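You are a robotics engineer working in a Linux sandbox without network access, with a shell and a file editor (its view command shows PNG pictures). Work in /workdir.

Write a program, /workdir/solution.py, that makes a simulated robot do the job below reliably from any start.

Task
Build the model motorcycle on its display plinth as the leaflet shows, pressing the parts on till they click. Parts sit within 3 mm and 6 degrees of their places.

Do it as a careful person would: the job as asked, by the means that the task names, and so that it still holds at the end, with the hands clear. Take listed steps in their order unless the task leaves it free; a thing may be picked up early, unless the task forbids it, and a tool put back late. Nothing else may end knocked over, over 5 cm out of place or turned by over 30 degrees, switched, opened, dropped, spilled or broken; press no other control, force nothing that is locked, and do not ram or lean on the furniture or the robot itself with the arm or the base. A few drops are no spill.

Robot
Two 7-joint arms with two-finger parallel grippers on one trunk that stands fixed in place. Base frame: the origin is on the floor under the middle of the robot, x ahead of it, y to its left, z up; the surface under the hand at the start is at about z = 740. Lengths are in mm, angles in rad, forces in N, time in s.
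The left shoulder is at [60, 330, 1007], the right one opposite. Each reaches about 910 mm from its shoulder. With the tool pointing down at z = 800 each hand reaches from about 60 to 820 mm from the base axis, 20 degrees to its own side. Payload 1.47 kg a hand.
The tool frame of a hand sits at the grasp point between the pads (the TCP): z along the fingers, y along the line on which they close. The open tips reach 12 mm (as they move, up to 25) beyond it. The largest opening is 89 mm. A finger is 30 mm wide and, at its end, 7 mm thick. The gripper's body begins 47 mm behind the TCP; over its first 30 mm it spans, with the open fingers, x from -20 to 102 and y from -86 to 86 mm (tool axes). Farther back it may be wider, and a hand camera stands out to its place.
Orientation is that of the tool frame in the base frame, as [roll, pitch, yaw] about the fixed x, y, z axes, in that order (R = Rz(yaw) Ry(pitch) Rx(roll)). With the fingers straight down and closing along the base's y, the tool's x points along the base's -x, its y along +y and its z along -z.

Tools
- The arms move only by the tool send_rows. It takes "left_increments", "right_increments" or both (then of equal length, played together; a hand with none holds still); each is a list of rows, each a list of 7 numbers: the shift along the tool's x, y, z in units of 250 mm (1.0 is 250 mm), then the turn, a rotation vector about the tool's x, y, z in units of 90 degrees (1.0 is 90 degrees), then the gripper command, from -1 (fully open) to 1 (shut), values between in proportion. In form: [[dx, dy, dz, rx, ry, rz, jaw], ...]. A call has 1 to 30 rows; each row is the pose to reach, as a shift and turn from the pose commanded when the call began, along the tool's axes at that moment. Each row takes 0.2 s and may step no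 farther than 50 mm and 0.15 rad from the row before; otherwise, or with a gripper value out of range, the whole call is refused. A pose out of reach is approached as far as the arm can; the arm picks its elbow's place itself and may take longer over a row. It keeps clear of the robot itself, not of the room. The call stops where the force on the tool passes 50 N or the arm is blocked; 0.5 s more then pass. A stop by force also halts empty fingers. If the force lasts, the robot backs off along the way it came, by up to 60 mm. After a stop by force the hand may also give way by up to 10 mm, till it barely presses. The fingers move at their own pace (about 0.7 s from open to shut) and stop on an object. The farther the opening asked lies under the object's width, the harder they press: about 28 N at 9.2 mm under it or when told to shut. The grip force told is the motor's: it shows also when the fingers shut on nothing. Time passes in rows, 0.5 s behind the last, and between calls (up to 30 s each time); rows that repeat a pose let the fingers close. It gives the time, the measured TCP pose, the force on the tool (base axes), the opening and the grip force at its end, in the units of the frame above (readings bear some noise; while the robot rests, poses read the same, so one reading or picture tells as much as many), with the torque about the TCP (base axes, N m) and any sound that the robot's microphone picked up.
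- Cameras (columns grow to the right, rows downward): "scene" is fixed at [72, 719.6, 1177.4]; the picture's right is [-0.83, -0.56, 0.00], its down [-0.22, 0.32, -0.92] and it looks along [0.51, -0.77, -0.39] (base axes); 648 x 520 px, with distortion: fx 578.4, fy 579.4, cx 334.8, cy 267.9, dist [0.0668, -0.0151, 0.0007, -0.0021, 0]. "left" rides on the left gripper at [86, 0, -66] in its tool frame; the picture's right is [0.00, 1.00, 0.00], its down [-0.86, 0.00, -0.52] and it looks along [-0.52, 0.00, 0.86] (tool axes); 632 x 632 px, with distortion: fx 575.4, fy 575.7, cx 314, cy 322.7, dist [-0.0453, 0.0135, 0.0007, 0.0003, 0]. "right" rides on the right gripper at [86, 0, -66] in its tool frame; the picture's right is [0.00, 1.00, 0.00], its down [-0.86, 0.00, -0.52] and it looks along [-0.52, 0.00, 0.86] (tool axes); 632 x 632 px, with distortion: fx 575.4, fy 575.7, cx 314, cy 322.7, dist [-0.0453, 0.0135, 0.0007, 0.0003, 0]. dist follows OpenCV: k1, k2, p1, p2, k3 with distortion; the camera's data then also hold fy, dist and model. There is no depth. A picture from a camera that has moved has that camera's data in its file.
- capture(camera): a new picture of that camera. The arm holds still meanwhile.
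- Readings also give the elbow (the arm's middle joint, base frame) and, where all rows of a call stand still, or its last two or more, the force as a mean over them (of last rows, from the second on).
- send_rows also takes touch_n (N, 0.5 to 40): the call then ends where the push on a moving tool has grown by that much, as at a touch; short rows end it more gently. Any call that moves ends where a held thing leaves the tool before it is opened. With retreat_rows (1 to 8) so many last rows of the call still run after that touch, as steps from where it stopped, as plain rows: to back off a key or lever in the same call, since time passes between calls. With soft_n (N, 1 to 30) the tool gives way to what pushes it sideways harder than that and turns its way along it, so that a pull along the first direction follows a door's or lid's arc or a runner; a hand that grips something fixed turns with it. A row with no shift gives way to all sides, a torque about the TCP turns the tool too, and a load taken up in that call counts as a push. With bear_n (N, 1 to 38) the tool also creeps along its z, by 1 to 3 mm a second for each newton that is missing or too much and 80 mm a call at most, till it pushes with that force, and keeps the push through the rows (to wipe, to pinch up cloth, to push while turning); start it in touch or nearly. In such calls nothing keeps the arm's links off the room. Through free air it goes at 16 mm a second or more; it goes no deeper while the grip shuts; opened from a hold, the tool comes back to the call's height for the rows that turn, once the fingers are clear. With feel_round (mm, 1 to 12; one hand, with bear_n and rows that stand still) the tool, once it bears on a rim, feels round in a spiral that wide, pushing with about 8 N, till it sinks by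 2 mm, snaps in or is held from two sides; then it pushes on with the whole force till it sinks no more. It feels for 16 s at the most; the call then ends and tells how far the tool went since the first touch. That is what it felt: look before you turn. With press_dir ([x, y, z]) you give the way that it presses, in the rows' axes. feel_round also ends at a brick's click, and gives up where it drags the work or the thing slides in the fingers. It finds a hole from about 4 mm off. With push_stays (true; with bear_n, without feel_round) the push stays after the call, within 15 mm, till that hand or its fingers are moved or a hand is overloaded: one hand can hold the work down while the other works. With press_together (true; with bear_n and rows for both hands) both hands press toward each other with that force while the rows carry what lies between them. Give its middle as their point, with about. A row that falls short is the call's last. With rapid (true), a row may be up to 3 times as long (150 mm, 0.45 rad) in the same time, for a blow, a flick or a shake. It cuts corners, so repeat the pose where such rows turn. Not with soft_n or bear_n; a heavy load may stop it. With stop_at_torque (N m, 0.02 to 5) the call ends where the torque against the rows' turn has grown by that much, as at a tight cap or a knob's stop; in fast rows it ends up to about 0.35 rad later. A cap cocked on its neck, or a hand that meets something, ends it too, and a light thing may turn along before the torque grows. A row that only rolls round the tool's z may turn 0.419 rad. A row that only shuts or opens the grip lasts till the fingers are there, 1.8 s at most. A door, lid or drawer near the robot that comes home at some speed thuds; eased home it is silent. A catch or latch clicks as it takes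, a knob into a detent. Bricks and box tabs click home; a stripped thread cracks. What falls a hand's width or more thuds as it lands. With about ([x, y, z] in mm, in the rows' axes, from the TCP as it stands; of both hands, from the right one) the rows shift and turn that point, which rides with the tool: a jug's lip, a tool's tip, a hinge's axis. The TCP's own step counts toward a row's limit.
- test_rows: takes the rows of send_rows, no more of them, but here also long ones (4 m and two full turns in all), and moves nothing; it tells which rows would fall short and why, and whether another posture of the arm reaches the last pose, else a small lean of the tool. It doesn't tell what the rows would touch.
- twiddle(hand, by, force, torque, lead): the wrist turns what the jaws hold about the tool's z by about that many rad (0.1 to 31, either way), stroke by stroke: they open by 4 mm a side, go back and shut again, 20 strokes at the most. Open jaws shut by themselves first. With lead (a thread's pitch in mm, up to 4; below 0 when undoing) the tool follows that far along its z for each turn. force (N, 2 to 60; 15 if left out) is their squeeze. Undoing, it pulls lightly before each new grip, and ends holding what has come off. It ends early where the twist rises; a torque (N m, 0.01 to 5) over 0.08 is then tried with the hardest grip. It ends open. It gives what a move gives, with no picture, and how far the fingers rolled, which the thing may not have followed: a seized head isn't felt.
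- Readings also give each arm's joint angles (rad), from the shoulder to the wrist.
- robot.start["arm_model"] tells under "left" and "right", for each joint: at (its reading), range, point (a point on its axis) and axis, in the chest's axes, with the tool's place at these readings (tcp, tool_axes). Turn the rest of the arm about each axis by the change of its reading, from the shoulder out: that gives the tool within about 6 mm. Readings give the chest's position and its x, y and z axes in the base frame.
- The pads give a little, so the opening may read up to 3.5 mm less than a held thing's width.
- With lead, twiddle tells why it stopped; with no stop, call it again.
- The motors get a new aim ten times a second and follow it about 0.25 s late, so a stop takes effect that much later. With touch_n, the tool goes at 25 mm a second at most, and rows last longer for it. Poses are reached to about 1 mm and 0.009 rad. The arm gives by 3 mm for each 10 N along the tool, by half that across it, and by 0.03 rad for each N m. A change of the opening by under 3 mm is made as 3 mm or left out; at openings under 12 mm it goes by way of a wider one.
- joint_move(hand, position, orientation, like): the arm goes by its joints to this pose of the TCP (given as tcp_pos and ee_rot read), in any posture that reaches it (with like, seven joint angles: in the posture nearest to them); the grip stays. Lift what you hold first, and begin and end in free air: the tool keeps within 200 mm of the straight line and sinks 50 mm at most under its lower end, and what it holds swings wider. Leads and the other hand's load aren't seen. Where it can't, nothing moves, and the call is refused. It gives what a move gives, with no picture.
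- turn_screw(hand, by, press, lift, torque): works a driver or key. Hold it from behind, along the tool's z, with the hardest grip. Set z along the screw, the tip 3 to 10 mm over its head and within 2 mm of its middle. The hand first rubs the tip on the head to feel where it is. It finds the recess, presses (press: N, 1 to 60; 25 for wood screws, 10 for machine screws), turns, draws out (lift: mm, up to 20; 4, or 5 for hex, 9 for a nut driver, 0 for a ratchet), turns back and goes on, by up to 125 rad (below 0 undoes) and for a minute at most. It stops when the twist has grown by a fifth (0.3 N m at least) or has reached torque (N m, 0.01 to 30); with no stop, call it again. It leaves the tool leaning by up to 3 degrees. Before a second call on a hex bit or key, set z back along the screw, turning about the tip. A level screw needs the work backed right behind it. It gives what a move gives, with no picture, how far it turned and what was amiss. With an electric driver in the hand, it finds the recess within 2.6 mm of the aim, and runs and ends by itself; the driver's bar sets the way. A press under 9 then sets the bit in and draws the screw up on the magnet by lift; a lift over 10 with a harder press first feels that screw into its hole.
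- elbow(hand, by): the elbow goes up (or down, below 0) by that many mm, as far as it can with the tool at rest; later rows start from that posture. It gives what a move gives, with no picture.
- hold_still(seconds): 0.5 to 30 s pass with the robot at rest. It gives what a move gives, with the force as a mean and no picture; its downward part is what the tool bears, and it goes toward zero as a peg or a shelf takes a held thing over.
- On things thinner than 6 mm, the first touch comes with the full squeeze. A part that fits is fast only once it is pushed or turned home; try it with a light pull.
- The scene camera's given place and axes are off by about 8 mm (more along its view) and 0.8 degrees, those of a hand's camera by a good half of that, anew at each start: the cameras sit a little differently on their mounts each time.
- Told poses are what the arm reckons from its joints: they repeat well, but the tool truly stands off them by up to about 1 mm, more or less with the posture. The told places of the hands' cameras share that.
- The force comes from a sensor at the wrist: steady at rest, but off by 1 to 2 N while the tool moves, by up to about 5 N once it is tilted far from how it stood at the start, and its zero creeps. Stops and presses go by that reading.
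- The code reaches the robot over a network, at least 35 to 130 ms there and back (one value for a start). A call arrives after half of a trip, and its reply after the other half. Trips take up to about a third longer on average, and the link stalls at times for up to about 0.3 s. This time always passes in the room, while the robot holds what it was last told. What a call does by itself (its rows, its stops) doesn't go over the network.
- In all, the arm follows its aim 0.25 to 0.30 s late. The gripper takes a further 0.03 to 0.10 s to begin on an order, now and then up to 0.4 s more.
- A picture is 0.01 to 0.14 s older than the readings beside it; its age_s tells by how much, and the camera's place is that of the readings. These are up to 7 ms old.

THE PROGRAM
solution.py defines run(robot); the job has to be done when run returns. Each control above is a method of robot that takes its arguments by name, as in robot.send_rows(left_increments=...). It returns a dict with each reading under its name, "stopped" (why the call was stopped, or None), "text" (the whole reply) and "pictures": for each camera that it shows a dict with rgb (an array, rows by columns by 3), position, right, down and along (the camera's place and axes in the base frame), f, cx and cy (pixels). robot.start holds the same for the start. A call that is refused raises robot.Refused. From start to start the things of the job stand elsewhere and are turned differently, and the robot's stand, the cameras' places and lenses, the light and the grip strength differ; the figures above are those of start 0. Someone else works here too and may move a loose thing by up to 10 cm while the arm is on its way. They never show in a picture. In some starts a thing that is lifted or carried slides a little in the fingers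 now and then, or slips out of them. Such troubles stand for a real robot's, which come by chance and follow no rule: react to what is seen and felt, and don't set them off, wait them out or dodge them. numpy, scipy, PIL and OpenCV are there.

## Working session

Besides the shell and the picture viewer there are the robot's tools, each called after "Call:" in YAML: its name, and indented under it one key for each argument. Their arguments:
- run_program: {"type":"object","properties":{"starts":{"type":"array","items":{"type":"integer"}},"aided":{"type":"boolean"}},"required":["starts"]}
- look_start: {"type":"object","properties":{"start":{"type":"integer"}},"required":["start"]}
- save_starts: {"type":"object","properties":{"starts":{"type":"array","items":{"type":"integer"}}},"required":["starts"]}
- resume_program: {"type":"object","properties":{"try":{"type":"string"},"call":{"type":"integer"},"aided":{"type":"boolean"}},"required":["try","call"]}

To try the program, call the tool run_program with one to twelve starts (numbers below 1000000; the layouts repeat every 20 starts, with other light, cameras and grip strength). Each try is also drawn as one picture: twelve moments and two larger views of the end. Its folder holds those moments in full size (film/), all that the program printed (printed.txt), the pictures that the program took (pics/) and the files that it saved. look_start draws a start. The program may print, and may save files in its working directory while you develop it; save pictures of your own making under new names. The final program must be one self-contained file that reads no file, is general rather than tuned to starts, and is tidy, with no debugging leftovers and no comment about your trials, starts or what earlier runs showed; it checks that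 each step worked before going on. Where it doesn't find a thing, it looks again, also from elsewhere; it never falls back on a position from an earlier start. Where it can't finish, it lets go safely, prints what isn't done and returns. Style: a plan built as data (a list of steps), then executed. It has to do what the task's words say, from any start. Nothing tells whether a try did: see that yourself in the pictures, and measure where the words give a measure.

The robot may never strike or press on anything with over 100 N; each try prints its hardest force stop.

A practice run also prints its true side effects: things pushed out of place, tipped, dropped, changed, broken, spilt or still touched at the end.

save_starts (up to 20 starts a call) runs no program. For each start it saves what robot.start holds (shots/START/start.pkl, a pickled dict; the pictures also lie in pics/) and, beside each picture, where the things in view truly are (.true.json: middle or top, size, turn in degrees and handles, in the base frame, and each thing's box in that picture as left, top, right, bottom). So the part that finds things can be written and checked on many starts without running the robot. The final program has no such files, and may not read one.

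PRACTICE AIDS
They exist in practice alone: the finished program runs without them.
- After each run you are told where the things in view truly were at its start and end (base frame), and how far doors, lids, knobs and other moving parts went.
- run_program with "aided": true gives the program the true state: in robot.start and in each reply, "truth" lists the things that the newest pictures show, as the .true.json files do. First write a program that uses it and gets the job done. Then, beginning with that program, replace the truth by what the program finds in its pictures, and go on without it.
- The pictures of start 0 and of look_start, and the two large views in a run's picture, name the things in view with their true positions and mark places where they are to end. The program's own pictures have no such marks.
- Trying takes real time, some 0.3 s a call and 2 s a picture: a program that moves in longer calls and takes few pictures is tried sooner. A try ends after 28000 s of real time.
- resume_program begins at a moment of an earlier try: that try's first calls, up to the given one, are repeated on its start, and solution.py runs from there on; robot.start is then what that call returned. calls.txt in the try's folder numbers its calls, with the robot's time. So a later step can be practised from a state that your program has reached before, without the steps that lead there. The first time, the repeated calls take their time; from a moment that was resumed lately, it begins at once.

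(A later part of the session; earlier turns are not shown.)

```bash
cd /workdir && wc -l src/* dev/*.py && cat src/a_geom* && cat dev/hooks.py && cat dev/build.py
```

```text
   286 src/a_geom.py
   108 src/b_models.py
    87 src/c_view.py
   203 src/d_hand.py
   231 src/e_scene.py
    81 src/f_plan.py
   204 src/g_job.py
   453 src/h_job.py
    34 dev/ba0.py
     7 dev/build.py
    41 dev/dbg.py
   563 dev/e.py
     8 dev/ed.py
    76 dev/exp.py
    44 dev/fit.py
    64 dev/fit1.py
    32 dev/fitf.py
    12 dev/g.py
    60 dev/hooks.py
    16 dev/lib.py
    33 dev/meas.py
    75 dev/mock.py
    27 dev/mock2.py
    47 dev/rb.py
    26 dev/st.py
    28 dev/t.py
    11 dev/t2.py
    25 dev/v.py
    44 dev/vis.py
  2926 total
import re
from collections import Counter, namedtuple
from contextlib import suppress
from functools import lru_cache
from itertools import product

import cv2
import numpy as np
from scipy.spatial import ConvexHull
from scipy.spatial.transform import Rotation

# ---------------------------------------------------------------- poses (4 x 4, mm)

X, Y, Z = np.eye(3)


def pose(R=np.eye(3), p=(0, 0, 0)):
    T = np.eye(4)
    T[:3, :3], T[:3, 3] = R, p
    return T


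def shift(x, y=None, z=None):
    return pose(p=x if y is None else (x, y, z))


def turn(axis, degrees):
    return pose(Rotation.from_rotvec(np.asarray(axis, float) * np.radians(degrees)).as_matrix())


def inv(T):
    return pose(T[:3, :3].T, -T[:3, :3].T @ T[:3, 3])


def apply(T, points):
    return np.asarray(points, float) @ T[:3, :3].T + T[:3, 3]


def from_twist(v):
    return pose(Rotation.from_rotvec(v[3:]).as_matrix(), v[:3])


def to_twist(T):
    return np.r_[T[:3, 3], Rotation.from_matrix(T[:3, :3]).as_rotvec()]


def apart(A, B):
    """Distance (mm) and angle (degrees) between two poses."""
    v = to_twist(inv(A) @ B)
    return np.linalg.norm(v[:3]), np.degrees(np.linalg.norm(v[3:]))


def near(A, B, distance, degrees):
    return bool(np.all(np.less(apart(A, B), (distance, degrees))))


def line(A, B, step=40, extra=0):
    """Evenly spaced poses from A (left out) to B: z swings the short way, the rest (and extra degrees) is a roll about it."""
    axis = np.cross(A[:3, 2], B[:3, 2])
    swing = np.degrees(np.arctan2(np.linalg.norm(axis), A[:3, 2] @ B[:3, 2]))
    roll = np.degrees(to_twist(inv(turn(unit(axis), swing) @ A) @ B)[5]) + extra
    n = int(np.ceil(max(1, apart(A, B)[0] / step, np.hypot(swing, roll) / 8)))
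    return [pose((turn(unit(axis), t * swing) @ A @ turn(Z, t * roll))[:3, :3], (A + t * (B - A))[:3, 3])
            for t in np.linspace(0, 1, n + 1)[1:]]


def about(point, T):
    return shift(point) @ T @ inv(shift(point))


def slant(T):
    """How far (degrees) the z axis is from pointing straight down."""
    return np.degrees(np.arccos(np.clip(-T[..., 2, 2], -1, 1)))


def unit(v):
    v = np.asarray(v, float)
    return v / np.maximum(np.linalg.norm(v, axis=-1, keepdims=True), 1e-12)


def facing(z, x=None):
    """A frame with the given z axis, its x axis as near as can be to the given one."""
    z = unit(z)
    if x is None or np.linalg.norm(np.cross(z, x)) < 1e-3:
        x = X if abs(z[0]) < 0.9 else Y
    y = unit(np.cross(z, x))
    return pose(np.c_[np.cross(y, z), y, z])


DOWN = facing(-Z, -X)


# ---------------------------------------------------------------- solids: lists of (paint, corners of a convex body)

def hull(paint, points):
    return [(paint, np.array(points, float))]


def outline(x0, x1, y0, y1, r):
    """Corners of a rectangle that is rounded with radius r."""
    if not r:
        return [(x0, y0), (x1, y0), (x1, y1), (x0, y1)]
    centres = [(x1 - r, y1 - r), (x0 + r, y1 - r), (x0 + r, y0 + r), (x1 - r, y0 + r)]
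    return [(x + r * np.cos(a), y + r * np.sin(a)) for k, (x, y) in enumerate(centres)
            for a in np.radians(90 * k + np.array([0, 30, 60, 90]))]


def box(paint, x0, x1, y0, y1, z0, z1, r=0):
    return hull(paint, [(x, y, z) for x, y in outline(x0, x1, y0, y1, r) for z in (z0, z1)])


def slab(paint, x0, x1, half, z0, z1, r=0):
    return box(paint, x0, x1, -half, half, z0, z1, r)


def cushion(paint, x0, x1, half, z0, z1, r, top, foot):
    """A slab whose upper and lower edges are rounded as well."""
    levels = [(z0, foot), (z0 + 0.3 * foot, 0.3 * foot), (z0 + foot, 0)]
    levels += [(z1 - top * (1 - np.sin(a)), top * (1 - np.cos(a))) for a in np.radians([0, 30, 60, 90])]
    return hull(paint, [(x, y, z) for z, d in levels
                        for x, y in outline(x0 + d, x1 - d, d - half, half - d, max(r - d, 0.3))])


def lathe(paint, base, axis, profile, n=16):
    """A round body; profile lists (distance along the axis, radius)."""
    w = unit(axis)
    u = unit(np.cross(w, Y if abs(w[1]) < 0.9 else Z))
    a = np.arange(n) * 2 * np.pi / n
    ring = np.outer(np.cos(a), u) + np.outer(np.sin(a), np.cross(w, u))
    return hull(paint, np.vstack([np.asarray(base) + h * w + r * ring for h, r in profile]))


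def tube(paint, r, *path):
    path = np.array(path, float)
    return [s for a, b in zip(path, path[1:])
            for s in lathe(paint, a, b - a, [(0, r), (np.linalg.norm(b - a), r)], 12)]


def peg(paint, base, r, h, axis=Z):
    return lathe(paint, base, axis, [(0, r), (h - 1.1 * r, r), (h, 0.45 * r)], 12)


def hole(x, y, z, r):
    return lathe('hole', (x, y, z), Z, [(-0.02, r), (0.02, r)], 12)


def prism(paint, y0, y1, *section):
    return hull(paint, [(x, y, z) for x, z in section for y in (y0, y1)])


def arch(paint, x, z, first, last, section, n):
    """A mudguard round the axis at x, z between two angles; section lists (half width, radius)."""
    a = np.radians(np.linspace(first, last, n + 1))
    return [s for ends in zip(a, a[1:]) for s in
            hull(paint, [(x + r * np.cos(t), k * y, z + r * np.sin(t)) for t in ends for y, r in section for k in (1, -1)])]


def moved(solids, T):
    return [(paint, apply(T, points)) for paint, points in solids]


def pair(solids):
    return solids + [(paint, points * [1, -1, 1]) for paint, points in solids]


def ends(solids):
    return solids + [(paint, points * [-1, 1, 1]) for paint, points in solids]


class Shape:
    """A rigid union of convex solids, with points along the edges that a camera may see."""

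    def __init__(self, solids):
        self.paints = [paint for paint, _ in solids]
        self.corners = [points for _, points in solids]
        self.planes, rows, first = [], [], 0
        for k, points in enumerate(self.corners):
            exact = ConvexHull(points)
            self.planes.append(np.unique(np.round(exact.equations, 4), axis=0))
            for f, (corners, others) in enumerate(zip(exact.simplices, exact.neighbors)):
                for c, g in enumerate(others):
                    n, m = exact.equations[f, :3], exact.equations[g, :3]
                    if g > f and n @ m < 0.9999:
                        i, j = np.delete(corners, c)
                        rows.append((k, first + i, first + j, *n, *m))
            first += len(points)
        rows = np.array(rows)
        self.vertices = V = np.vstack(self.corners)
        self.centres = np.array([(c.min(0) + c.max(0)) / 2 for c in self.corners])
        self.radii = np.array([np.linalg.norm(c - m, axis=1).max() for c, m in zip(self.corners, self.centres)])
        self.low, self.high = V.min(0), V.max(0)
        self.middle = (self.low + self.high) / 2
        self.radius = np.linalg.norm(V - self.middle, axis=1).max()
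        i, j = rows[:, 1].astype(int), rows[:, 2].astype(int)
        length = np.linalg.norm(V[j] - V[i], axis=1)
        count = np.ceil(length / max(0.8, self.radius / 200)).astype(int)
        edge = np.repeat(np.arange(len(rows)), count)
        t = (np.concatenate([np.arange(c) for c in count]) + 0.5) / count[edge]
        points = V[i[edge]] + t[:, None] * (V[j] - V[i])[edge]
        solid = rows[edge, 0].astype(int)
        keep = np.ones(len(points), bool)
        paints = np.array(self.paints)[solid]
        for k, planes in enumerate(self.planes):
            near = np.nonzero((np.linalg.norm(points - self.centres[k], axis=1) < self.radii[k] + 1) & (solid != k))[0]
            depth = (points[near] @ planes[:, :3].T + planes[:, 3]).max(1)
            keep[near[depth < np.where(paints[near] == self.paints[k], 0.1, -0.2)]] = False
        edge = edge[keep]
        self.points, self.paint, self.solid = points[keep], paints[keep], solid[keep]
        self.blend = i[edge], j[edge], t[keep]  #dev
        self.cloud = np.vstack([V, self.points])
        self.cloud = self.cloud[np.unique(np.round(self.cloud / 2), axis=0, return_index=True)[1]]
        self.step = (length / count)[edge]
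        self.tangent = unit(V[j] - V[i])[edge]
        self.face, self.other_face = rows[edge, 3:6], rows[edge, 6:9]
        self.crease = (self.face * self.other_face).sum(1) < 0.45

    def hides(self, eye, points):
        """Which points lie behind this shape as seen from the eye (all in the shape's frame)."""
        hidden = np.zeros(len(points), bool)
        rays = points - eye
        reach = np.linalg.norm(rays, axis=1)
        rays = rays / reach[:, None]
        to = self.centres - eye
        along = rays @ to.T
        close = ((to ** 2).sum(1) - along ** 2 < self.radii ** 2) & (along - self.radii < reach[:, None])
        for k in np.nonzero(close.any(0))[0]:
            some = np.nonzero(close[:, k] & ~hidden)[0]
            planes = self.planes[k]
            a = planes[:, :3] @ eye + planes[:, 3] + 0.15
            b = points[some] @ planes[:, :3].T + planes[:, 3] + 0.15
            t = a / np.where(np.abs(a - b) < 1e-9, 1e-9, a - b)
            enter = np.where(a > 0, np.where(b < 0, t, 2), 0).max(1)
            leave = np.where((a <= 0) & (b > 0), t, 1).min(1)
            hidden[some[enter < leave]] = True
        return hidden

    def clearance(self, points, within=30):
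        """Roughly how far each point (in the shape's frame) lies outside the shape; below 0 inside."""
        gap = np.full(len(points), float(within))
        close = np.linalg.norm(points[:, None] - self.centres, axis=2) < self.radii + within
        for k in np.nonzero(close.any(0))[0]:
            some, planes = np.nonzero(close[:, k])[0], self.planes[k]
            gap[some] = np.minimum(gap[some], (points[some] @ planes[:, :3].T + planes[:, 3]).max(1))
        return gap

    def rests(self, twins):
        """The turns in which the shape can lie on a flat top; twins are those that leave it the same."""
        outer = ConvexHull(self.vertices)
        volumes = [ConvexHull(corners).volume for corners in self.corners]
        spokes = self.vertices[outer.vertices] - np.average([corners.mean(0) for corners in self.corners], 0, volumes)
        downs = []
        for down in sorted(outer.equations[:, :3], key=lambda down: (spokes @ down).max()):
            rocked = unit(apply(facing(down), [(0.1 * np.cos(a), 0.1 * np.sin(a), 1) for a in np.arange(12) * np.pi / 6]))
            if ((spokes @ down).max() < (spokes @ rocked.T).max(0).min() + 0.15
                    and all(twin[:3, :3] @ down @ other < 0.97 for other in downs for twin in twins)):
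                downs.append(down)
        return [DOWN @ inv(facing(down)) for down in downs]

    def depths(self, frame, axis):
        """Where lines along the frame's y, through a square grid over its z and x, enter and leave the shape."""
        near, far = np.full((2, len(axis), len(axis)), [[[999]], [[-999]]], np.float32)
        for planes, corners in zip(self.planes, self.corners):
            x, _, z = apply(inv(frame), corners).T
            cells = np.ix_((axis >= z.min()) & (axis <= z.max()), (axis >= x.min()) & (axis <= x.max()))
            a, b, c, d = (planes @ frame).T
            b = np.where(np.abs(b) < 1e-6, 1e-6, b)
            y = -(a * axis[cells[1]][..., None] + c * axis[cells[0]][..., None] + d) / b
            enter, leave = y[..., b < 0].max(-1), y[..., b > 0].min(-1)
            near[cells] = np.minimum(near[cells], np.where(enter < leave, enter, 999))
            far[cells] = np.maximum(far[cells], np.where(enter < leave, leave, -999))
        return near, far


def gap(some, others, within=15):
    """The least distance between two lists of (shape, pose); below 0 where they overlap."""
    least = within
    for a, A in some:
        for b, B in others:
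            if np.linalg.norm(apply(A, a.middle) - apply(B, b.middle)) < a.radius + b.radius + within:
                for body, points in ((a, apply(inv(A) @ B, b.cloud)), (b, apply(inv(B) @ A, a.cloud))):
                    points = points[((points > body.low - within) & (points < body.high + within)).all(1)]
                    if len(points):
                        least = min(least, body.clearance(points, within).min())
    return least



# ---- development hooks
import os, sys, time, pickle, resource, copy
np.set_printoptions(precision=2, suppress=True, linewidth=200)
DEV = dict(n=0, clock=0, shots=0, out=None, saves=0, quiet=False)
def tw(T): return np.round(to_twist(T) * [1, 1, 1, 57.296, 57.296, 57.296], 2)
def log(*a):
    if DEV['out'] is None: DEV['out'] = open('log.txt', 'w')
    a = [round(float(x), 2) if isinstance(x, (float, np.floating)) else x for x in a]
    print(f"{DEV['n']} {DEV['clock']:.0f}s", *[str(x).replace('np.float64', '') for x in a], file=DEV['out'], flush=True)
def overlay(scene, view, zoom=1, box=None, g=0.6, hot=()):
    im = ((view.rgb[..., ::-1] / 255.) ** g * 255).astype(np.uint8)
    x0, y0, x1, y1 = box or (0, 0, *view.size)
    A = np.array([[zoom, 0, (0.5 - x0) * zoom - 0.5], [0, zoom, (0.5 - y0) * zoom - 0.5]])
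    im = cv2.warpAffine(im, A, (int((x1 - x0) * zoom), int((y1 - y0) * zoom)), flags=cv2.INTER_CUBIC)
    shown = scene.in_view(view); covers = scene.covers(view, shown)
    for th, T in shown.items():
        uv = view.edges(th.shape, T, covers, max(1.5, 4 / zoom))[1]
        for u in uv @ A[:, :2].T + A[:, 2]: cv2.circle(im, (int(round(u[0])), int(round(u[1]))), 0 if zoom < 1.4 else 1, (0, 0, 255) if th.hand or th in hot else (0, 255, 0), -1)
    return im
class Spy:
    def __init__(s, robot): s.r = robot; s.start = robot.start; s.Refused = robot.Refused
    def __getattr__(s, k):
        f = getattr(s.r, k)
        def call(**kw):
            r = f(**kw); DEV['n'] += 1; DEV['clock'] = r.get('clock', DEV['clock'])
            odd = {a: (b[:230] if isinstance(b, str) else b) for a, b in r.items() if not a.startswith(('left_', 'right_', 'chest', 'stopped in')) and a not in ('text', 'clock', 'pictures', 'truth', 'taken') and b is not None and 'joints allow' not in a}
            if 'changed by as much' in odd.get('stopped', ''): odd['stopped'] = 'touch'
            if odd and odd != {'stopped': 'touch'}: log('   call', k, {a: b for a, b in kw.items() if 'incr' not in a and a != 'press_dir'}, odd)
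            return r
        return call
def snapshot(job, views=()):
    def keep(v):
        d = {k: x for k, x in v.__dict__.items() if k not in ('smooth', 'rgb', 'hand')}
        return dict(d, side=v.hand.side, jpg=cv2.imencode('.jpg', np.ascontiguousarray(v.rgb[..., ::-1]), [1, 97, cv2.IMWRITE_JPEG_SAMPLING_FACTOR, cv2.IMWRITE_JPEG_SAMPLING_FACTOR_444])[1])
    start = job.link.robot.start
    return dict(n=DEV['n'], hands=[dict({k: v for k, v in h.__dict__.items() if k not in ('link', 'other')}, load=h.load and h.load.name) for h in job.hands],
        plinth=job.scene.plinth.pose, views=[keep(v) for v in views], sounds=job.link.sounds,
        parts={k: {a: (b.side if a == 'hand' and b else bool(b) if a == 'base' else b) for a, b in p.__dict__.items() if a != 'shape'} for k, p in job.parts.items()},
        start=dict(start, pictures={k: dict(p, rgb=np.zeros((8, 8, 3), np.uint8)) for k, p in start['pictures'].items()}),
        reply={k: v for k, v in job.link.reply.items() if k != 'pictures'})
def save(job, tag, views=()):
    if DEV['quiet']: return
    DEV['saves'] += 1; name = f"s{DEV['saves']:03d}_{tag.replace(' ', '_')}.pkl"; pickle.dump(snapshot(job, views), open(name, 'wb'))
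    if len(views) != 1: log('== saved', name, 'cpu', round(time.process_time()), 'MB', resource.getrusage(0).ru_maxrss // 1024)
def shot(job, view, tag, hot=()): save(job, 'v ' + tag, [view])
class Offline:
    start = None; Refused = Exception
def load(path, robot=Offline, job=None):
    st = pickle.load(open(path, 'rb')); spy = Spy(robot); spy.start = st['start']; DEV['n'] = st['n']
    job = job or Job(spy); job.link.reply = st['reply']; job.link.sounds = st['sounds']; job.link.robot = spy
    for h, d in zip(job.hands, st['hands']): h.__dict__.update(d); h.load = job.parts.get(h.load)
    job.scene.plinth.pose = st['plinth']
    for k, d in st['parts'].items():
        p = job.parts[k]; p.__dict__.update(d); p.base = job.scene.plinth if p.base else None
        if p.hand: p.hand = job.hands[p.hand == 'right']
    views = []
    for d in st['views']:
        v = View(dict(st['start']['pictures'][d['side']], rgb=cv2.imdecode(d['jpg'], 1)[..., ::-1])); v.__dict__.update(d); v.hand = job.hands[d['side'] == 'right']; views.append(v)
    return job, views
import glob,sys
def source(): return ''.join(open(f).read() for f in sorted(glob.glob('/workdir/src/*.py')))
if __name__=='__main__':
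    s=source()
    if 'final' in sys.argv: s=''.join(l for l in s.splitlines(True) if not l.rstrip().endswith('#dev')).replace('view = self.look(taker','self.look(taker').replace('view = self.look(hand, {part: loose','self.look(hand, {part: loose')
    else: s+=open('/workdir/dev/hooks.py').read()+''.join('\n'+open(f).read() for f in sys.argv[1:])
    open('/workdir/solution.py','w').write(s.rstrip()+'\n')
```

```bash
cd /workdir && cat src/b_models*
```

```text
# ---------------------------------------------------------------- the kit (x to the motorcycle's front, z up)

def chock(paint, x, z, half):
    ramp = prism(paint, -half - 4, half + 4, (16, 0), (37, 0), (37, 11.5), (34, 11.5))
    wall = hull(paint, [(u, half + y, w) for u in (-19, 19) for y, w in ((0, 0), (4, 0), (4, 21), (2, 21), (0, 15.3))])
    return moved(ends(ramp) + pair(wall), shift(x, 0, z))


def wheel(tread, shoulder, half, axle):
    tyre = [(-half, 46.9), (-shoulder, 51.85), (-tread, 53.6), (tread, 53.6), (shoulder, 51.85), (half, 46.9)]
    return moved(lathe('rubber', (0, 0, 0), Y, tyre, 48) + tube('chrome', 2.2, (0, -axle, 0), (0, axle, 0)), shift(0, 0, 53.2))


def rounded(paint, rim, levels):
    """A body that is symmetric in y: its rim (x, half width), scaled and shifted at each level."""
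    return hull(paint, [(x * long + ahead, side * y * wide, z) for z, long, wide, ahead in levels
                        for side in (1, -1) for x, y in rim])


TABLE = box('table', -900, 900, -500, 500, -40, -6)
BOARD = box('wood', -440, 440, -250, 100, -6, 0)
PLINTH = (slab('walnut', -204.5, 204.5, 51.4, 0, 16, 1.5) + box('brass', -34, 34, -48, -39.1, 16, 16.4)
          + slab('black', -62, -33, 32, 16, 36) + slab('black', 16, 46, 32, 16, 36)
          + peg('chrome', (-40, 0, 36), 3, 13.6) + peg('chrome', (24, 0, 36), 3, 13.6)
          + chock('black', -136, 16, 15.4) + chock('black', 136, 16, 12.4))
STANDS = [
    moved(chock('stand', 0, 0, 15.4), shift(-320, 60, 0)),
    moved(chock('stand', 0, 0, 12.4), shift(320, 60, 0)),
    moved(slab('stand', -78.85, -68.85, 5, 0, 8) + slab('stand', 62.15, 72.15, 5, 0, 30), shift(338.15, -85, 0)),
    moved(slab('stand', -55.2, -45.2, 5, 0, 107) + slab('stand', 5.8, 15.8, 14, 0, 10)
          + tube('stand', 2.2, (10.8, -23, 12), (10.8, 23, 12)), shift(350.2, -13, 0)),
    moved(slab('stand', -4.7, 4.8, 13.9, 0, 8) + pair(box('stand', -27.8, -16, 52.2, 58, 0, 27.9)), shift(384.7, -180, 0)),
    moved(slab('stand', -9, 10.3, 5, 0, 8), shift(269.5, -185, 0)),
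]
LEAFLET = moved(prism('paper', -420, 420, (130, -6), (310, 330), (450, 330), (450, -6)), turn(Z, 90))

WIDE_WHEEL = wheel(8.2, 11.8, 14.55, 24)
NARROW_WHEEL = wheel(5.2, 8.8, 11.6, 22)
FRAME = (slab('black', -40.2, 75.8, 21, 0, 4) + hole(-10.2, 0, 4, 3.1) + hole(53.8, 0, 4, 3.1)
         + box('black', -38.2, 15.8, -42, -20.9, 0, 4, 2.5)
         + peg('black', (-30.2, -28.8, 4), 2, 6) + peg('black', (7.8, -28.8, 4), 2, 6)
         + slab('black', -52.2, -27.2, 23.5, 66, 70, 2.5) + lathe('black', (-33.2, 0, 70), Z, [(0, 5), (2, 5)])
         + peg('black', (-33.2, 0, 72), 2, 5.8)
         + slab('black', 101.9, 113.7, 7, 87, 94, 1.5) + peg('black', (107.8, 0, 94), 2, 6)
         + pair(box('black', 41.8, 77.8, 20.9, 36, 0.7, 4, 4.5) + peg('black', (-47.2, 9, 70), 2, 6)
                + tube('black', 2.3, (-37.2, 21.5, 3), (-37.2, 21.5, 66.5))
                + tube('black', 2.3, (-50.05, 21.5, 67.25), (-97.75, 21.5, 40.2))
                + tube('black', 2.3, (-36.7, 21.5, 2.3), (-97.1, 21.5, 33))
                + box('black', -113.7, -98.7, 19.3, 22.8, 36.3, 41) + box('black', -113.7, -109.3, 19.3, 22.8, 26.3, 37)
                + box('black', -103.1, -98.7, 19.3, 22.8, 26.3, 37)
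                + tube('black', 2.4, (74.1, 18, 3.5), (81.7, 17.1, 15.8), (106.7, 5, 87))))
ENGINE = (slab('alloy', -44.8, 43, 18, 0, 9.6, 1.5) + cushion('alloy', -44.8, -9.2, 18, 7, 33.2, 3.5, 3, 1)
          + lathe('alloy', (17.05, 0, 18), Y, [(-18, 19.2), (-15, 21.9), (15, 21.9), (18, 19.2)], 24)
          + moved(ends(moved(lathe('alloy', (0, 0, 0), Z, [(-14, 12.6), (0, 12.6)], 24) + peg('alloy', (0, 0, 0), 3, 12.4),
                             shift(14.5, 0, 38.5) @ turn(Y, 22.5))), shift(17.05, 0, 0))
          + hull('chrome', np.vstack([lathe('chrome', (x, 0, 18.3), Y, [(17, r), (21.5, r), (24, r - 2)])[0][1]
                                      for x, r in ((-27.4, 10.9), (16.05, 9.2))]))
          + lathe('chrome', (17.05, 0, 20.7), Y, [(-17, 10.9), (-21, 9.6), (-22, 8)])
          + box('chrome', -38.2, -15.4, -20.5, -17, 11.4, 28.7))
ENGINE = [(paint, np.maximum(points, (-99, -99, 0))) for paint, points in ENGINE]
CYLINDER = (lathe('fins', (0, 0, 0), Z, [(0, 12), (25, 12)], 24) + lathe('fins', (0, 0, 0), Z, [(25, 13.8), (32, 13.8)], 24)
            + lathe('chrome', (0, 0, 0), Z, [(32, 13.85), (36.5, 11.8), (38.8, 10.1), (39, 6)], 24))
EXHAUST = (box('black', -23.8, 25.8, -4.9, 12.2, 0, 6.3, 1.5) + hole(-18.05, 8.1, 6.3, 2.1) + hole(20, 8.1, 6.3, 2.1)
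           + tube('chrome', 4.4, (-98.2, 0, 11), (-8, 0, 11)) + tube('chrome', 4.4, (-86.15, 0, 21.3), (-8, 0, 21.3))
           + tube('chrome', 2.9, (-8, 0, 11), (81.7, 0, 12.7), (88, 0, 16.75), (92.8, 1, 45.1), (82.8, 17.2, 61.25))
           + tube('chrome', 2.9, (-8, 0, 21.3), (1.7, 0, 20.8), (8.15, 0, 24.8), (11.6, 1, 47.95), (17.9, 17.9, 61.95)))
BACKBONE = (slab('black', -79.85, -44, 9, 15.1, 18.7, 1.5) + slab('black', -79.85, -67, 9, 8, 15.1, 1.5)
            + peg('black', (-74.85, 0, 18.7), 2, 6) + peg('black', (-56.85, 0, 18.7), 2, 6)
            + tube('black', 2.7, (-43.8, 0, 17.6), (-30.9, 0, 33.5), (62, 0, 34.8))
            + slab('black', -22.85, 45.15, 7, 32, 38, 2) + peg('black', (-10.85, 0, 38), 2, 6) + peg('black', (35.15, 0, 38), 2, 6)
            + slab('black', 60.15, 74.15, 7, 30, 37, 1.5) + tube('black', 4.9, (75.2, 0, 39.6), (64.6, 0, 59.35))
            + slab('black', 57.15, 71.15, 7, 59, 65, 2.5) + peg('black', (64.15, 0, 65), 2, 6))
FENDER = (arch('blue', -1.3, -7.3, 31.8, 173.7, [(18, 50.9), (17.2, 55.2), (14.2, 57.7), (5, 59.6)], 14)
          + slab('blue', 45.65, 63.65, 14, 29, 35, 1.5) + slab('blue', -9.35, 24.65, 8, 44, 54)
          + peg('blue', (-3.35, 0, 54), 2, 6) + peg('blue', (18.65, 0, 54), 2, 6)
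          + moved(cushion('red', -5.8, 5.8, 8.7, -3, 7.65, 2, 2, 0.5), shift(-53.8, 0, 18.2) @ turn(Y, -65))
          + pair(hole(57.65, 9, 35, 2.1) + box('black', -35.35, 24.65, 26.3, 49, 0, 3, 2) + box('black', -9, -2.4, 19.7, 28, 0, 3)
                 + peg('black', (-21.35, 40, 3), 2, 6) + peg('black', (10.65, 40, 3), 2, 6)
                 + tube('chrome', 1.5, (-33, 22.3, 35.2), (31, 22.3, 35.2))
                 + tube('chrome', 1.4, (-27.7, 22.3, 35.2), (-27.7, 27.7, 24), (-27.7, 27.7, 3))
                 + tube('chrome', 1.4, (18.8, 22.3, 35.2), (18.8, 27.7, 24), (18.8, 27.7, 3))))
SADDLE = rounded('leather', [(-28.4, 5), (-27.55, 13.8), (-22.9, 21.5), (-17.4, 24.7), (-9, 25.05), (-1, 24.2), (7, 20.6),
                             (22.6, 11), (26.45, 6.9), (27.8, 2)],
                 [(0, 1, 1, 0), (7, 1, 1, 0), (10, 0.95, 0.95, 0), (12.3, 0.8, 0.8, 0)])
TANK = (rounded('blue', [(-41.5, 3), (-39.8, 7.8), (-33.5, 13.4), (-19.6, 20.8), (-6, 25.5), (6, 26.6), (17.5, 26.85),
                         (27, 25), (35.9, 20.1), (40.6, 11.2), (41.5, 3)],
                [(0, 1.02, 1.03, 0), (7, 1, 1, 0), (13.6, 0.92, 0.97, 1.7), (20.5, 0.77, 0.85, 3.8), (24, 0.61, 0.61, 7.25),
                 (25.5, 0.3, 0.25, 9)])
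        + slab('chrome', -13.5, 25.35, 4.2, 22, 27, 1.5) + pair(lathe('chrome', (20, 14, 18), Z, [(0, 4), (8.7, 4)])))
FORK = (slab('chrome', -56.2, -36.2, 23, 107, 113, 4.5) + hole(-50.2, 0, 113, 2.2)
        + slab('chrome', -29.5, -21.4, 22, 77, 82, 2) + slab('chrome', -21.4, -2.2, 7, 77, 82, 1.5)
        + peg('chrome', (-17.2, 0, 82), 2, 6) + peg('chrome', (-7.2, 0, 82), 2, 6)
        + arch('blue', 10.8, 12, 39.5, 132.3, [(14.5, 51.8), (14, 54.9), (11.5, 57.2), (4, 58.7)], 9)
        + pair(peg('chrome', (-42.2, 9, 113), 2, 6) + tube('chrome', 2.9, (-41.3, 19, 107.4), (-12.7, 19, 56))
               + tube('alloy', 4.1, (-12.7, 19, 56), (6.9, 19, 20.6)) + box('alloy', 3.3, 18.3, 17.3, 20.8, 14.3, 19)
               + box('alloy', 3.3, 7.7, 17.3, 20.8, 4.3, 15) + box('alloy', 13.9, 18.3, 17.3, 20.8, 4.3, 15)))
HANDLEBAR = (slab('black', -4.9, 5.5, 13.9, 8, 14, 1.5) + tube('chrome', 2, (0, -19, 21.8), (0, 19, 21.8))
             + pair(hole(0.4, 9, 14, 2.1) + tube('chrome', 1.6, (0, 3.2, 14), (0, 3.2, 22))
                    + tube('chrome', 2, (0, 19, 21.8), (-10.8, 40.4, 31.1), (-15.9, 46.7, 31.1))
                    + tube('black', 3.2, (-15.9, 46.7, 31.1), (-26.9, 62, 31.1))
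                    + tube('chrome', 0.9, (-10, 40.5, 32), (-6.8, 43.8, 46.3))
                    + lathe('chrome', (-7.3, 45, 51.2), X, [(-0.8, 5.3), (0.8, 5.3)])))
LAMP = (slab('chrome', -8.7, 10, 6, 8, 14, 1.5)
        + lathe('chrome', (0, 0, 27.85), X, [(-12.8, 1), (-10.5, 6), (-7, 9.9), (1, 13.2), (9.7, 14), (11.9, 10.9), (13.5, 5)], 24))
PANNIER = cushion('leather', -28, 28, 9.5, 0, 28, 4, 1, 0.5) + cushion('leather', -28.4, 28.4, 10, 27, 38, 5, 7.15, 1)
PAD = cushion('leather', -24, 24, 16, 0, 12, 8, 5.4, 0.6)
```

```bash
cd /workdir && cat src/c_view* src/d_hand*
```

```text
# ---------------------------------------------------------------- pictures

class View:
    """One picture with its lens."""

    def __init__(self, picture):
        self.rgb = np.asarray(picture['rgb'])[..., :3]
        self.smooth = cv2.GaussianBlur(self.rgb.astype(np.float32), (0, 0), 0.7)
        self.f = np.array([picture['f'], picture.get('fy', picture['f'])])
        self.centre = np.array([picture['cx'], picture['cy']])
        self.dist = np.array(picture.get('dist', np.zeros(5)), float)
        u, _, v = np.linalg.svd(np.array([picture['right'], picture['down'], picture['along']], float).T)
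        self.told = pose(u @ v, picture['position'])
        self.size = np.array(self.rgb.shape[1::-1])

    def project(self, points):
        """Pixels of points given in the camera's frame."""
        x, y = np.clip(points[..., :2] / np.maximum(points[..., 2:], 1), -1.5, 1.5).reshape(-1, 2).T
        k1, k2, p1, p2, k3 = self.dist
        r = x * x + y * y
        g = 1 + r * (k1 + r * (k2 + r * k3))
        u = x * g + 2 * p1 * x * y + p2 * (r + 2 * x * x)
        v = y * g + p1 * (r + 2 * y * y) + 2 * p2 * x * y
        return (np.c_[u, v] * self.f + self.centre).reshape(points.shape[:-1] + (2,))

    def inside(self, pixels, margin=3):
        return ((pixels > margin) & (pixels < self.size - 1 - margin)).all(-1)

    def edges(self, shape, T, others, spacing=3.0, margin=3):
        """Visible edge points of a shape at pose T (camera frame); others are (shape, pose) that may hide them.

        Returns their indices in the shape, their pixels, the outward normals in the picture and the
        change of each pixel along its normal for a shift of the point (camera frame)."""
        rays = inv(T)[:3, 3] - shape.points
        front, other = (rays * shape.face).sum(1), (rays * shape.other_face).sum(1)
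        pick = np.nonzero(((front > 0) != (other > 0)) | (shape.crease & (front > 0)))[0]
        points = apply(T, shape.points[pick])
        pixels = self.project(points)
        along = self.project(points + 0.1 * shape.tangent[pick] @ T[:3, :3].T) - pixels
        run = np.cumsum(np.linalg.norm(along, axis=1) * 10 * shape.step[pick]) // spacing
        keep = np.nonzero((np.diff(run, prepend=-1) > 0) & self.inside(pixels, margin) & (points[:, 2] > 20))[0]
        for body, B in others:
            if len(keep):
                keep = keep[~body.hides(inv(B)[:3, 3], apply(inv(B), points[keep]))]
        pick, points, pixels = pick[keep], points[keep], pixels[keep]
        normal = unit(along[keep, ::-1] * [1, -1])
        slope = np.c_[normal * self.f, -(normal * self.f * points[:, :2]).sum(1) / points[:, 2]] / points[:, 2:]
        outward = np.where((slope * ((shape.face + shape.other_face)[pick] @ T[:3, :3].T)).sum(1) < 0, -1, 1)[:, None]
        return pick, pixels, normal * outward, slope * outward

    def steps(self, pixels, normal, reach):
        """The colour steps along each normal, within reach pixels: their offsets and strengths (0 to 1)."""
        offsets = np.arange(-reach - 2, reach + 3, dtype=np.float32)
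        line = pixels[:, None] + offsets[:, None] * normal[:, None]
        colour = sum(cv2.remap(self.smooth, (line + k * normal[:, None, ::-1] * [1, -1]).astype(np.float32), None,
                               cv2.INTER_LINEAR, borderMode=cv2.BORDER_REPLICATE) for k in (-1.5, 0, 1.5)) / 3
        rise = np.linalg.norm(colour[:, 2:] - colour[:, :-2], axis=2)
        before, peak, after = rise[:, :-2], rise[:, 1:-1], rise[:, 2:]
        contrast = peak / (colour[:, 2:-2].mean(2) + 40)
        strength = np.where((peak > before) & (peak >= after), contrast ** 2 / (contrast ** 2 + 0.2 ** 2), 0)
        where = offsets[2:-2] + 0.5 * (before - after) / np.minimum(before - 2 * peak + after, -1e-3)
        best = np.argsort(-strength, axis=1)[:, :4]
        return np.take_along_axis(where, best, 1).clip(-reach - 1, reach + 1), np.take_along_axis(strength, best, 1)

    def ridges(self, slack):
        """For eight directions of the normal: how clearly (0 to 1) such an edge passes within slack pixels of each pixel."""
        gx, gy = (cv2.Sobel(self.smooth, cv2.CV_32F, *order) / 4 for order in ((1, 0), (0, 1)))
        angle = np.arctan2(2 * (gx * gy).sum(2), (gx * gx - gy * gy).sum(2))
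        contrast = (gx * gx + gy * gy).sum(2) / (self.smooth.mean(2) + 40) ** 2
        strength = contrast / (contrast + 0.25 ** 2)
        maps = [strength * (0.5 + 0.5 * np.cos(angle - k * np.pi / 4)) ** 5 for k in range(8)]
        disc = cv2.getStructuringElement(cv2.MORPH_ELLIPSE, (2 * round(slack) + 1,) * 2)
        maps = np.array([cv2.GaussianBlur(cv2.dilate(m, disc), (0, 0), 1 + slack / 2) for m in maps])
        return (1.3 * (maps - 0.8 * maps.mean(0))).clip(0, 1)


def direction(normal):
    return np.round(np.arctan2(normal[:, 1], normal[:, 0]) * 8 / np.pi).astype(int) % 8


def match(where, strength, expected, spread):
    """Softly assign each edge point to the colour steps near its expected offset: (offset, weight)."""
    like = strength * np.exp(-0.5 * ((where - expected[:, None]) / spread) ** 2)
    total = like.sum(1)
    return (like * where).sum(1) / (total + 1e-9), total / (total + 0.25)


# ---------------------------------------------------------------- the hands

OPEN = 88.9
FINGER = (slab('hand', -15.3, 15.3, 3.6, -39, 0) + box('hand', -8, 8, 3, 10, -43, -6.5)
          + box('hand', -14.5, 14.5, -1.6, 15.5, -51, -36) + tube('hand', 8, (-12, 22.4, -58), (12, 22.4, -58)))
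FINGER, FINGER_SHADOW = (Shape(moved([(paint, p + margin * np.sign(p - p.mean(0))) for paint, p in FINGER], shift(0, 3.6, 0)))
                         for margin in (0, 0.8))
KNUCKLE = Shape(hull('hand', [(x, y, z) for x in (-7, 7) for y, z in ((0, -6), (54, 19), (41, 45), (0, 6))]))
PALM = Shape(hull('hand', [(a * x, b * 52, z) for x, z in ((22, -47), (33, -150)) for a in (1, -1) for b in (1, -1)])
             + slab('hand', -49, -28, 15, -117, -84) + tube('hand', 46, (0, 0, -150), (0, 0, -290))
             + prism('hand', -16, 16, (61, -84), (88, -62), (102, -84), (75, -103)) + tube('hand', 6, (30, 0, -120), (70, 0, -92)))


def tip(width):
    """How far the fingertips reach beyond the TCP at this opening."""
    return np.sqrt(55 ** 2 - (width / 2 - 9) ** 2) - 30


def gripper(T, width, finger=FINGER):
    """The gripper at the pose T as a list of (shape, pose), the fingers first."""
    sides = [T, T @ turn(Z, 180)]
    swing = turn(X, 40.15 - np.degrees(np.arcsin((width / 2 - 9) / 55)))
    return ([(finger, S @ shift(0, width / 2, tip(width))) for S in sides]
            + [(KNUCKLE, S @ shift(0, 35, -88) @ swing) for S in sides] + [(PALM, T)])


class Trouble(Exception):
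    """Something didn't go as it should."""


class Stuck(Exception):
    """The job can't go on."""


class Link:
    """The robot, with its latest readings and the sounds of the clips so far."""

    def __init__(self, robot):
        self.robot, self.reply, self.sounds = robot, robot.start, []

    def call(self, name, **arguments):
        try:
            self.reply = getattr(self.robot, name)(**arguments)
        except self.robot.Refused as refusal:
            raise Trouble(f'{name} was refused: {refusal}') from refusal
        self.sounds += re.findall('snap|pop', str(self.reply.get('heard')))
        return self.reply['stopped']


class Hand:
    """One arm. Its poses are those of the TCP in the board's frame."""

    def __init__(self, link, side):
        self.link, self.side, self.sign = link, side, 1 if side == 'left' else -1
        self.other = None
        self.jaw, self.load, self.load_width = -1.0, None, 0
        self.site = self.mean_site = np.eye(4)      # the board in the base frame: as seen last, and on the whole
        start = link.robot.start
        self.told_mount = self.mount = inv(self.told) @ View(start['pictures'][side]).told     # the camera on the tool
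        model = start['arm_model'][side]
        chest = pose(np.transpose(start['chest axes']), start['chest position'])
        self.pivots, self.axes = apply(chest, model['point']), unit(model['axis']) @ chest[:3, :3].T
        self.rest, self.limits = np.array(model['at']), np.array([*model['range'][:6], (-99, 99)])
        self.rest_tool = chest @ pose(Rotation.from_matrix(np.transpose(model['tool_axes'])).as_matrix(), model['tcp'])
        self.spin = np.sign(self.axes[6] @ self.rest_tool[:3, 2])

    def read(self, name):
        return np.array(self.link.reply[f'{self.side}_{name}'])

    @property
    def told(self):
        return pose(Rotation.from_euler('xyz', self.read('ee_rot')).as_matrix(), self.read('tcp_pos'))

    @property
    def tool(self):
        return inv(self.site) @ self.told

    @property
    def width(self):
        return float(self.read('width'))

    @property
    def force(self):
        return self.read('wrist_force') @ self.site[:3, :3]

    @property
    def shoulder(self):
        return apply(inv(self.site), self.pivots[1])

    def bodies(self, T):
        """The gripper and what it holds, with the tool at T."""
        return gripper(T, self.width) + ([(self.load.shape, T @ self.load.pose)] if self.load else [])

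    def view(self, picture=None):
        view = View(picture or self.link.robot.capture(camera=self.side)['pictures'][self.side])
        view.hand, view.width, view.told, view.error = self, self.width, view.told @ inv(self.told_mount), np.eye(4)
        view.other = inv(self.other.tool) @ self.tool, self.other.width
        return view

    def forward(self, joints):
        """The tool's pose (base frame) at these joint angles, and its Jacobian."""
        R, p, pivots, axes = np.eye(3), np.zeros(3), np.zeros((7, 3)), np.zeros((7, 3))
        for k, step in enumerate(Rotation.from_rotvec(self.axes * (joints - self.rest)[:, None]).as_matrix()):
            pivots[k], axes[k] = R @ self.pivots[k] + p, R @ self.axes[k]
            R = R @ step
            p = pivots[k] - R @ self.pivots[k]
        T = pose(R, p) @ self.rest_tool
        return T, np.c_[np.cross(axes, T[:3, 3] - pivots) / 300, axes].T

    def follow(self, path, joints):
        """The joint angles at the end of a path, or None where it leaves the arm's reach. The last joint is taken to be endless."""
        for goal in path:
            goal = self.site @ goal
            for _ in range(12):
                T, J = self.forward(joints)
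                miss = np.r_[(goal - T)[:3, 3] / 300, Rotation.from_matrix(goal[:3, :3] @ T[:3, :3].T).as_rotvec()]
                if np.abs(miss).max() < 0.005:
                    break
                ease = 1 - ((joints - self.limits.mean(1)) / np.ptp(self.limits, axis=1) * 2) ** 6 * 0.95
                step = ease * (J.T @ np.linalg.solve(J * ease @ J.T + 1e-3 * np.eye(6), miss))
                joints = np.clip(joints + step, self.limits[:, 0] + 0.05, self.limits[:, 1] - 0.05)
            else:
                return None
        return joints

    def strain(self, T, spare=10):
        """How awkward it is for the wrist to be at T; inf unless the arm gets there and back with some to spare."""
        T = shift(spare * unit((T[:3, 3] - self.shoulder) * [1, 1, 0])) @ T
        beyond = [T, T @ shift(0, 0, -40 - 3 * spare), shift(0, 0, 45 + 5 * spare) @ T]
        joints = self.follow(line(inv(self.site) @ self.rest_tool, T, 60)[::2] + beyond, self.rest)
        roll = np.inf if joints is None else np.arccos(np.cos(joints[6]))
        return 100 * max(0, roll - 1.6) if roll < np.pi - 0.02 * spare else np.inf

    def reaches(self, T, spare=10):
        return self.strain(T, spare) < np.inf

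    def can_go(self, path):
        """Asks the robot whether the arm would get along a path."""
        rows = self.rows(path[::-1 - len(path) // 30][::-1])
        with suppress(self.link.robot.Refused):
            return 'fall short' not in self.link.robot.test_rows(**rows)['text']
        return False

    def rows(self, path):
        back = inv(self.tool)
        rows = [[*map(float, to_twist(back @ T) / np.repeat([250, np.pi / 2], 3)), self.jaw] for T in path]
        return {f'{self.side}_increments': rows}

    def send(self, path, **options):
        """Runs through the poses; returns why it was stopped, if it was."""
        for k in range(0, len(path), 19):
            lead = line(self.tool, path[k], 49)
            if len(lead) > 2:
                return 'the arm fell short'
            stopped = self.link.call('send_rows', **self.rows(lead + path[k + 1:k + 19]), **options)
            self.check_load()
            if stopped:
                return stopped
        return None

    def unwind(self, T):
        """Rises, and goes to T by the joints, into the plainest posture."""
        self.go(shift(0, 0, max(0, 330 - self.tool[2, 3])) @ self.tool)
        like = self.follow(line(inv(self.site) @ self.rest_tool, T), self.rest)
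        like = self.rest if like is None else np.r_[like[:6], np.angle(np.exp(1j * like[6]))]
        T = self.site @ T
        self.link.call('joint_move', hand=self.side, position=T[:3, 3].tolist(), like=like.tolist(),
                       orientation=Rotation.from_matrix(T[:3, :3]).as_euler('xyz').tolist())
        self.check_load()

    def check_load(self):
        if self.load and self.width < max(self.load_width - 2.5, 1.2):
            self.link.call('send_rows', **self.rows([self.tool] * 2))
            self.load_width = self.width
            if self.width < 1.2:
                part = self.let_go()
                part.known = False
                raise Trouble(f'the {part.name} slipped out of the fingers')

    def go(self, goal, step=40, **options):
        return self.send(line(self.tool, goal, step), **options)

    def set_jaw(self, width):
        self.jaw = float(np.clip(1 - 2 * width / OPEN, -1, 1))

    def spread(self, width):
        self.set_jaw(width)
        for _ in range(3):
            self.send([self.tool] * 2)
            if self.width > width - 3.5 if width else self.read('finger_force') > 15:
                return

    def take(self, part):
        part.pose, part.hand, part.base = inv(self.tool) @ part.place, self, None
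        self.load, self.load_width = part, self.width

    def let_go(self):
        part, self.load = self.load, None
        if part.hand is self:
            part.pose, part.hand = part.place, None
        return part
```

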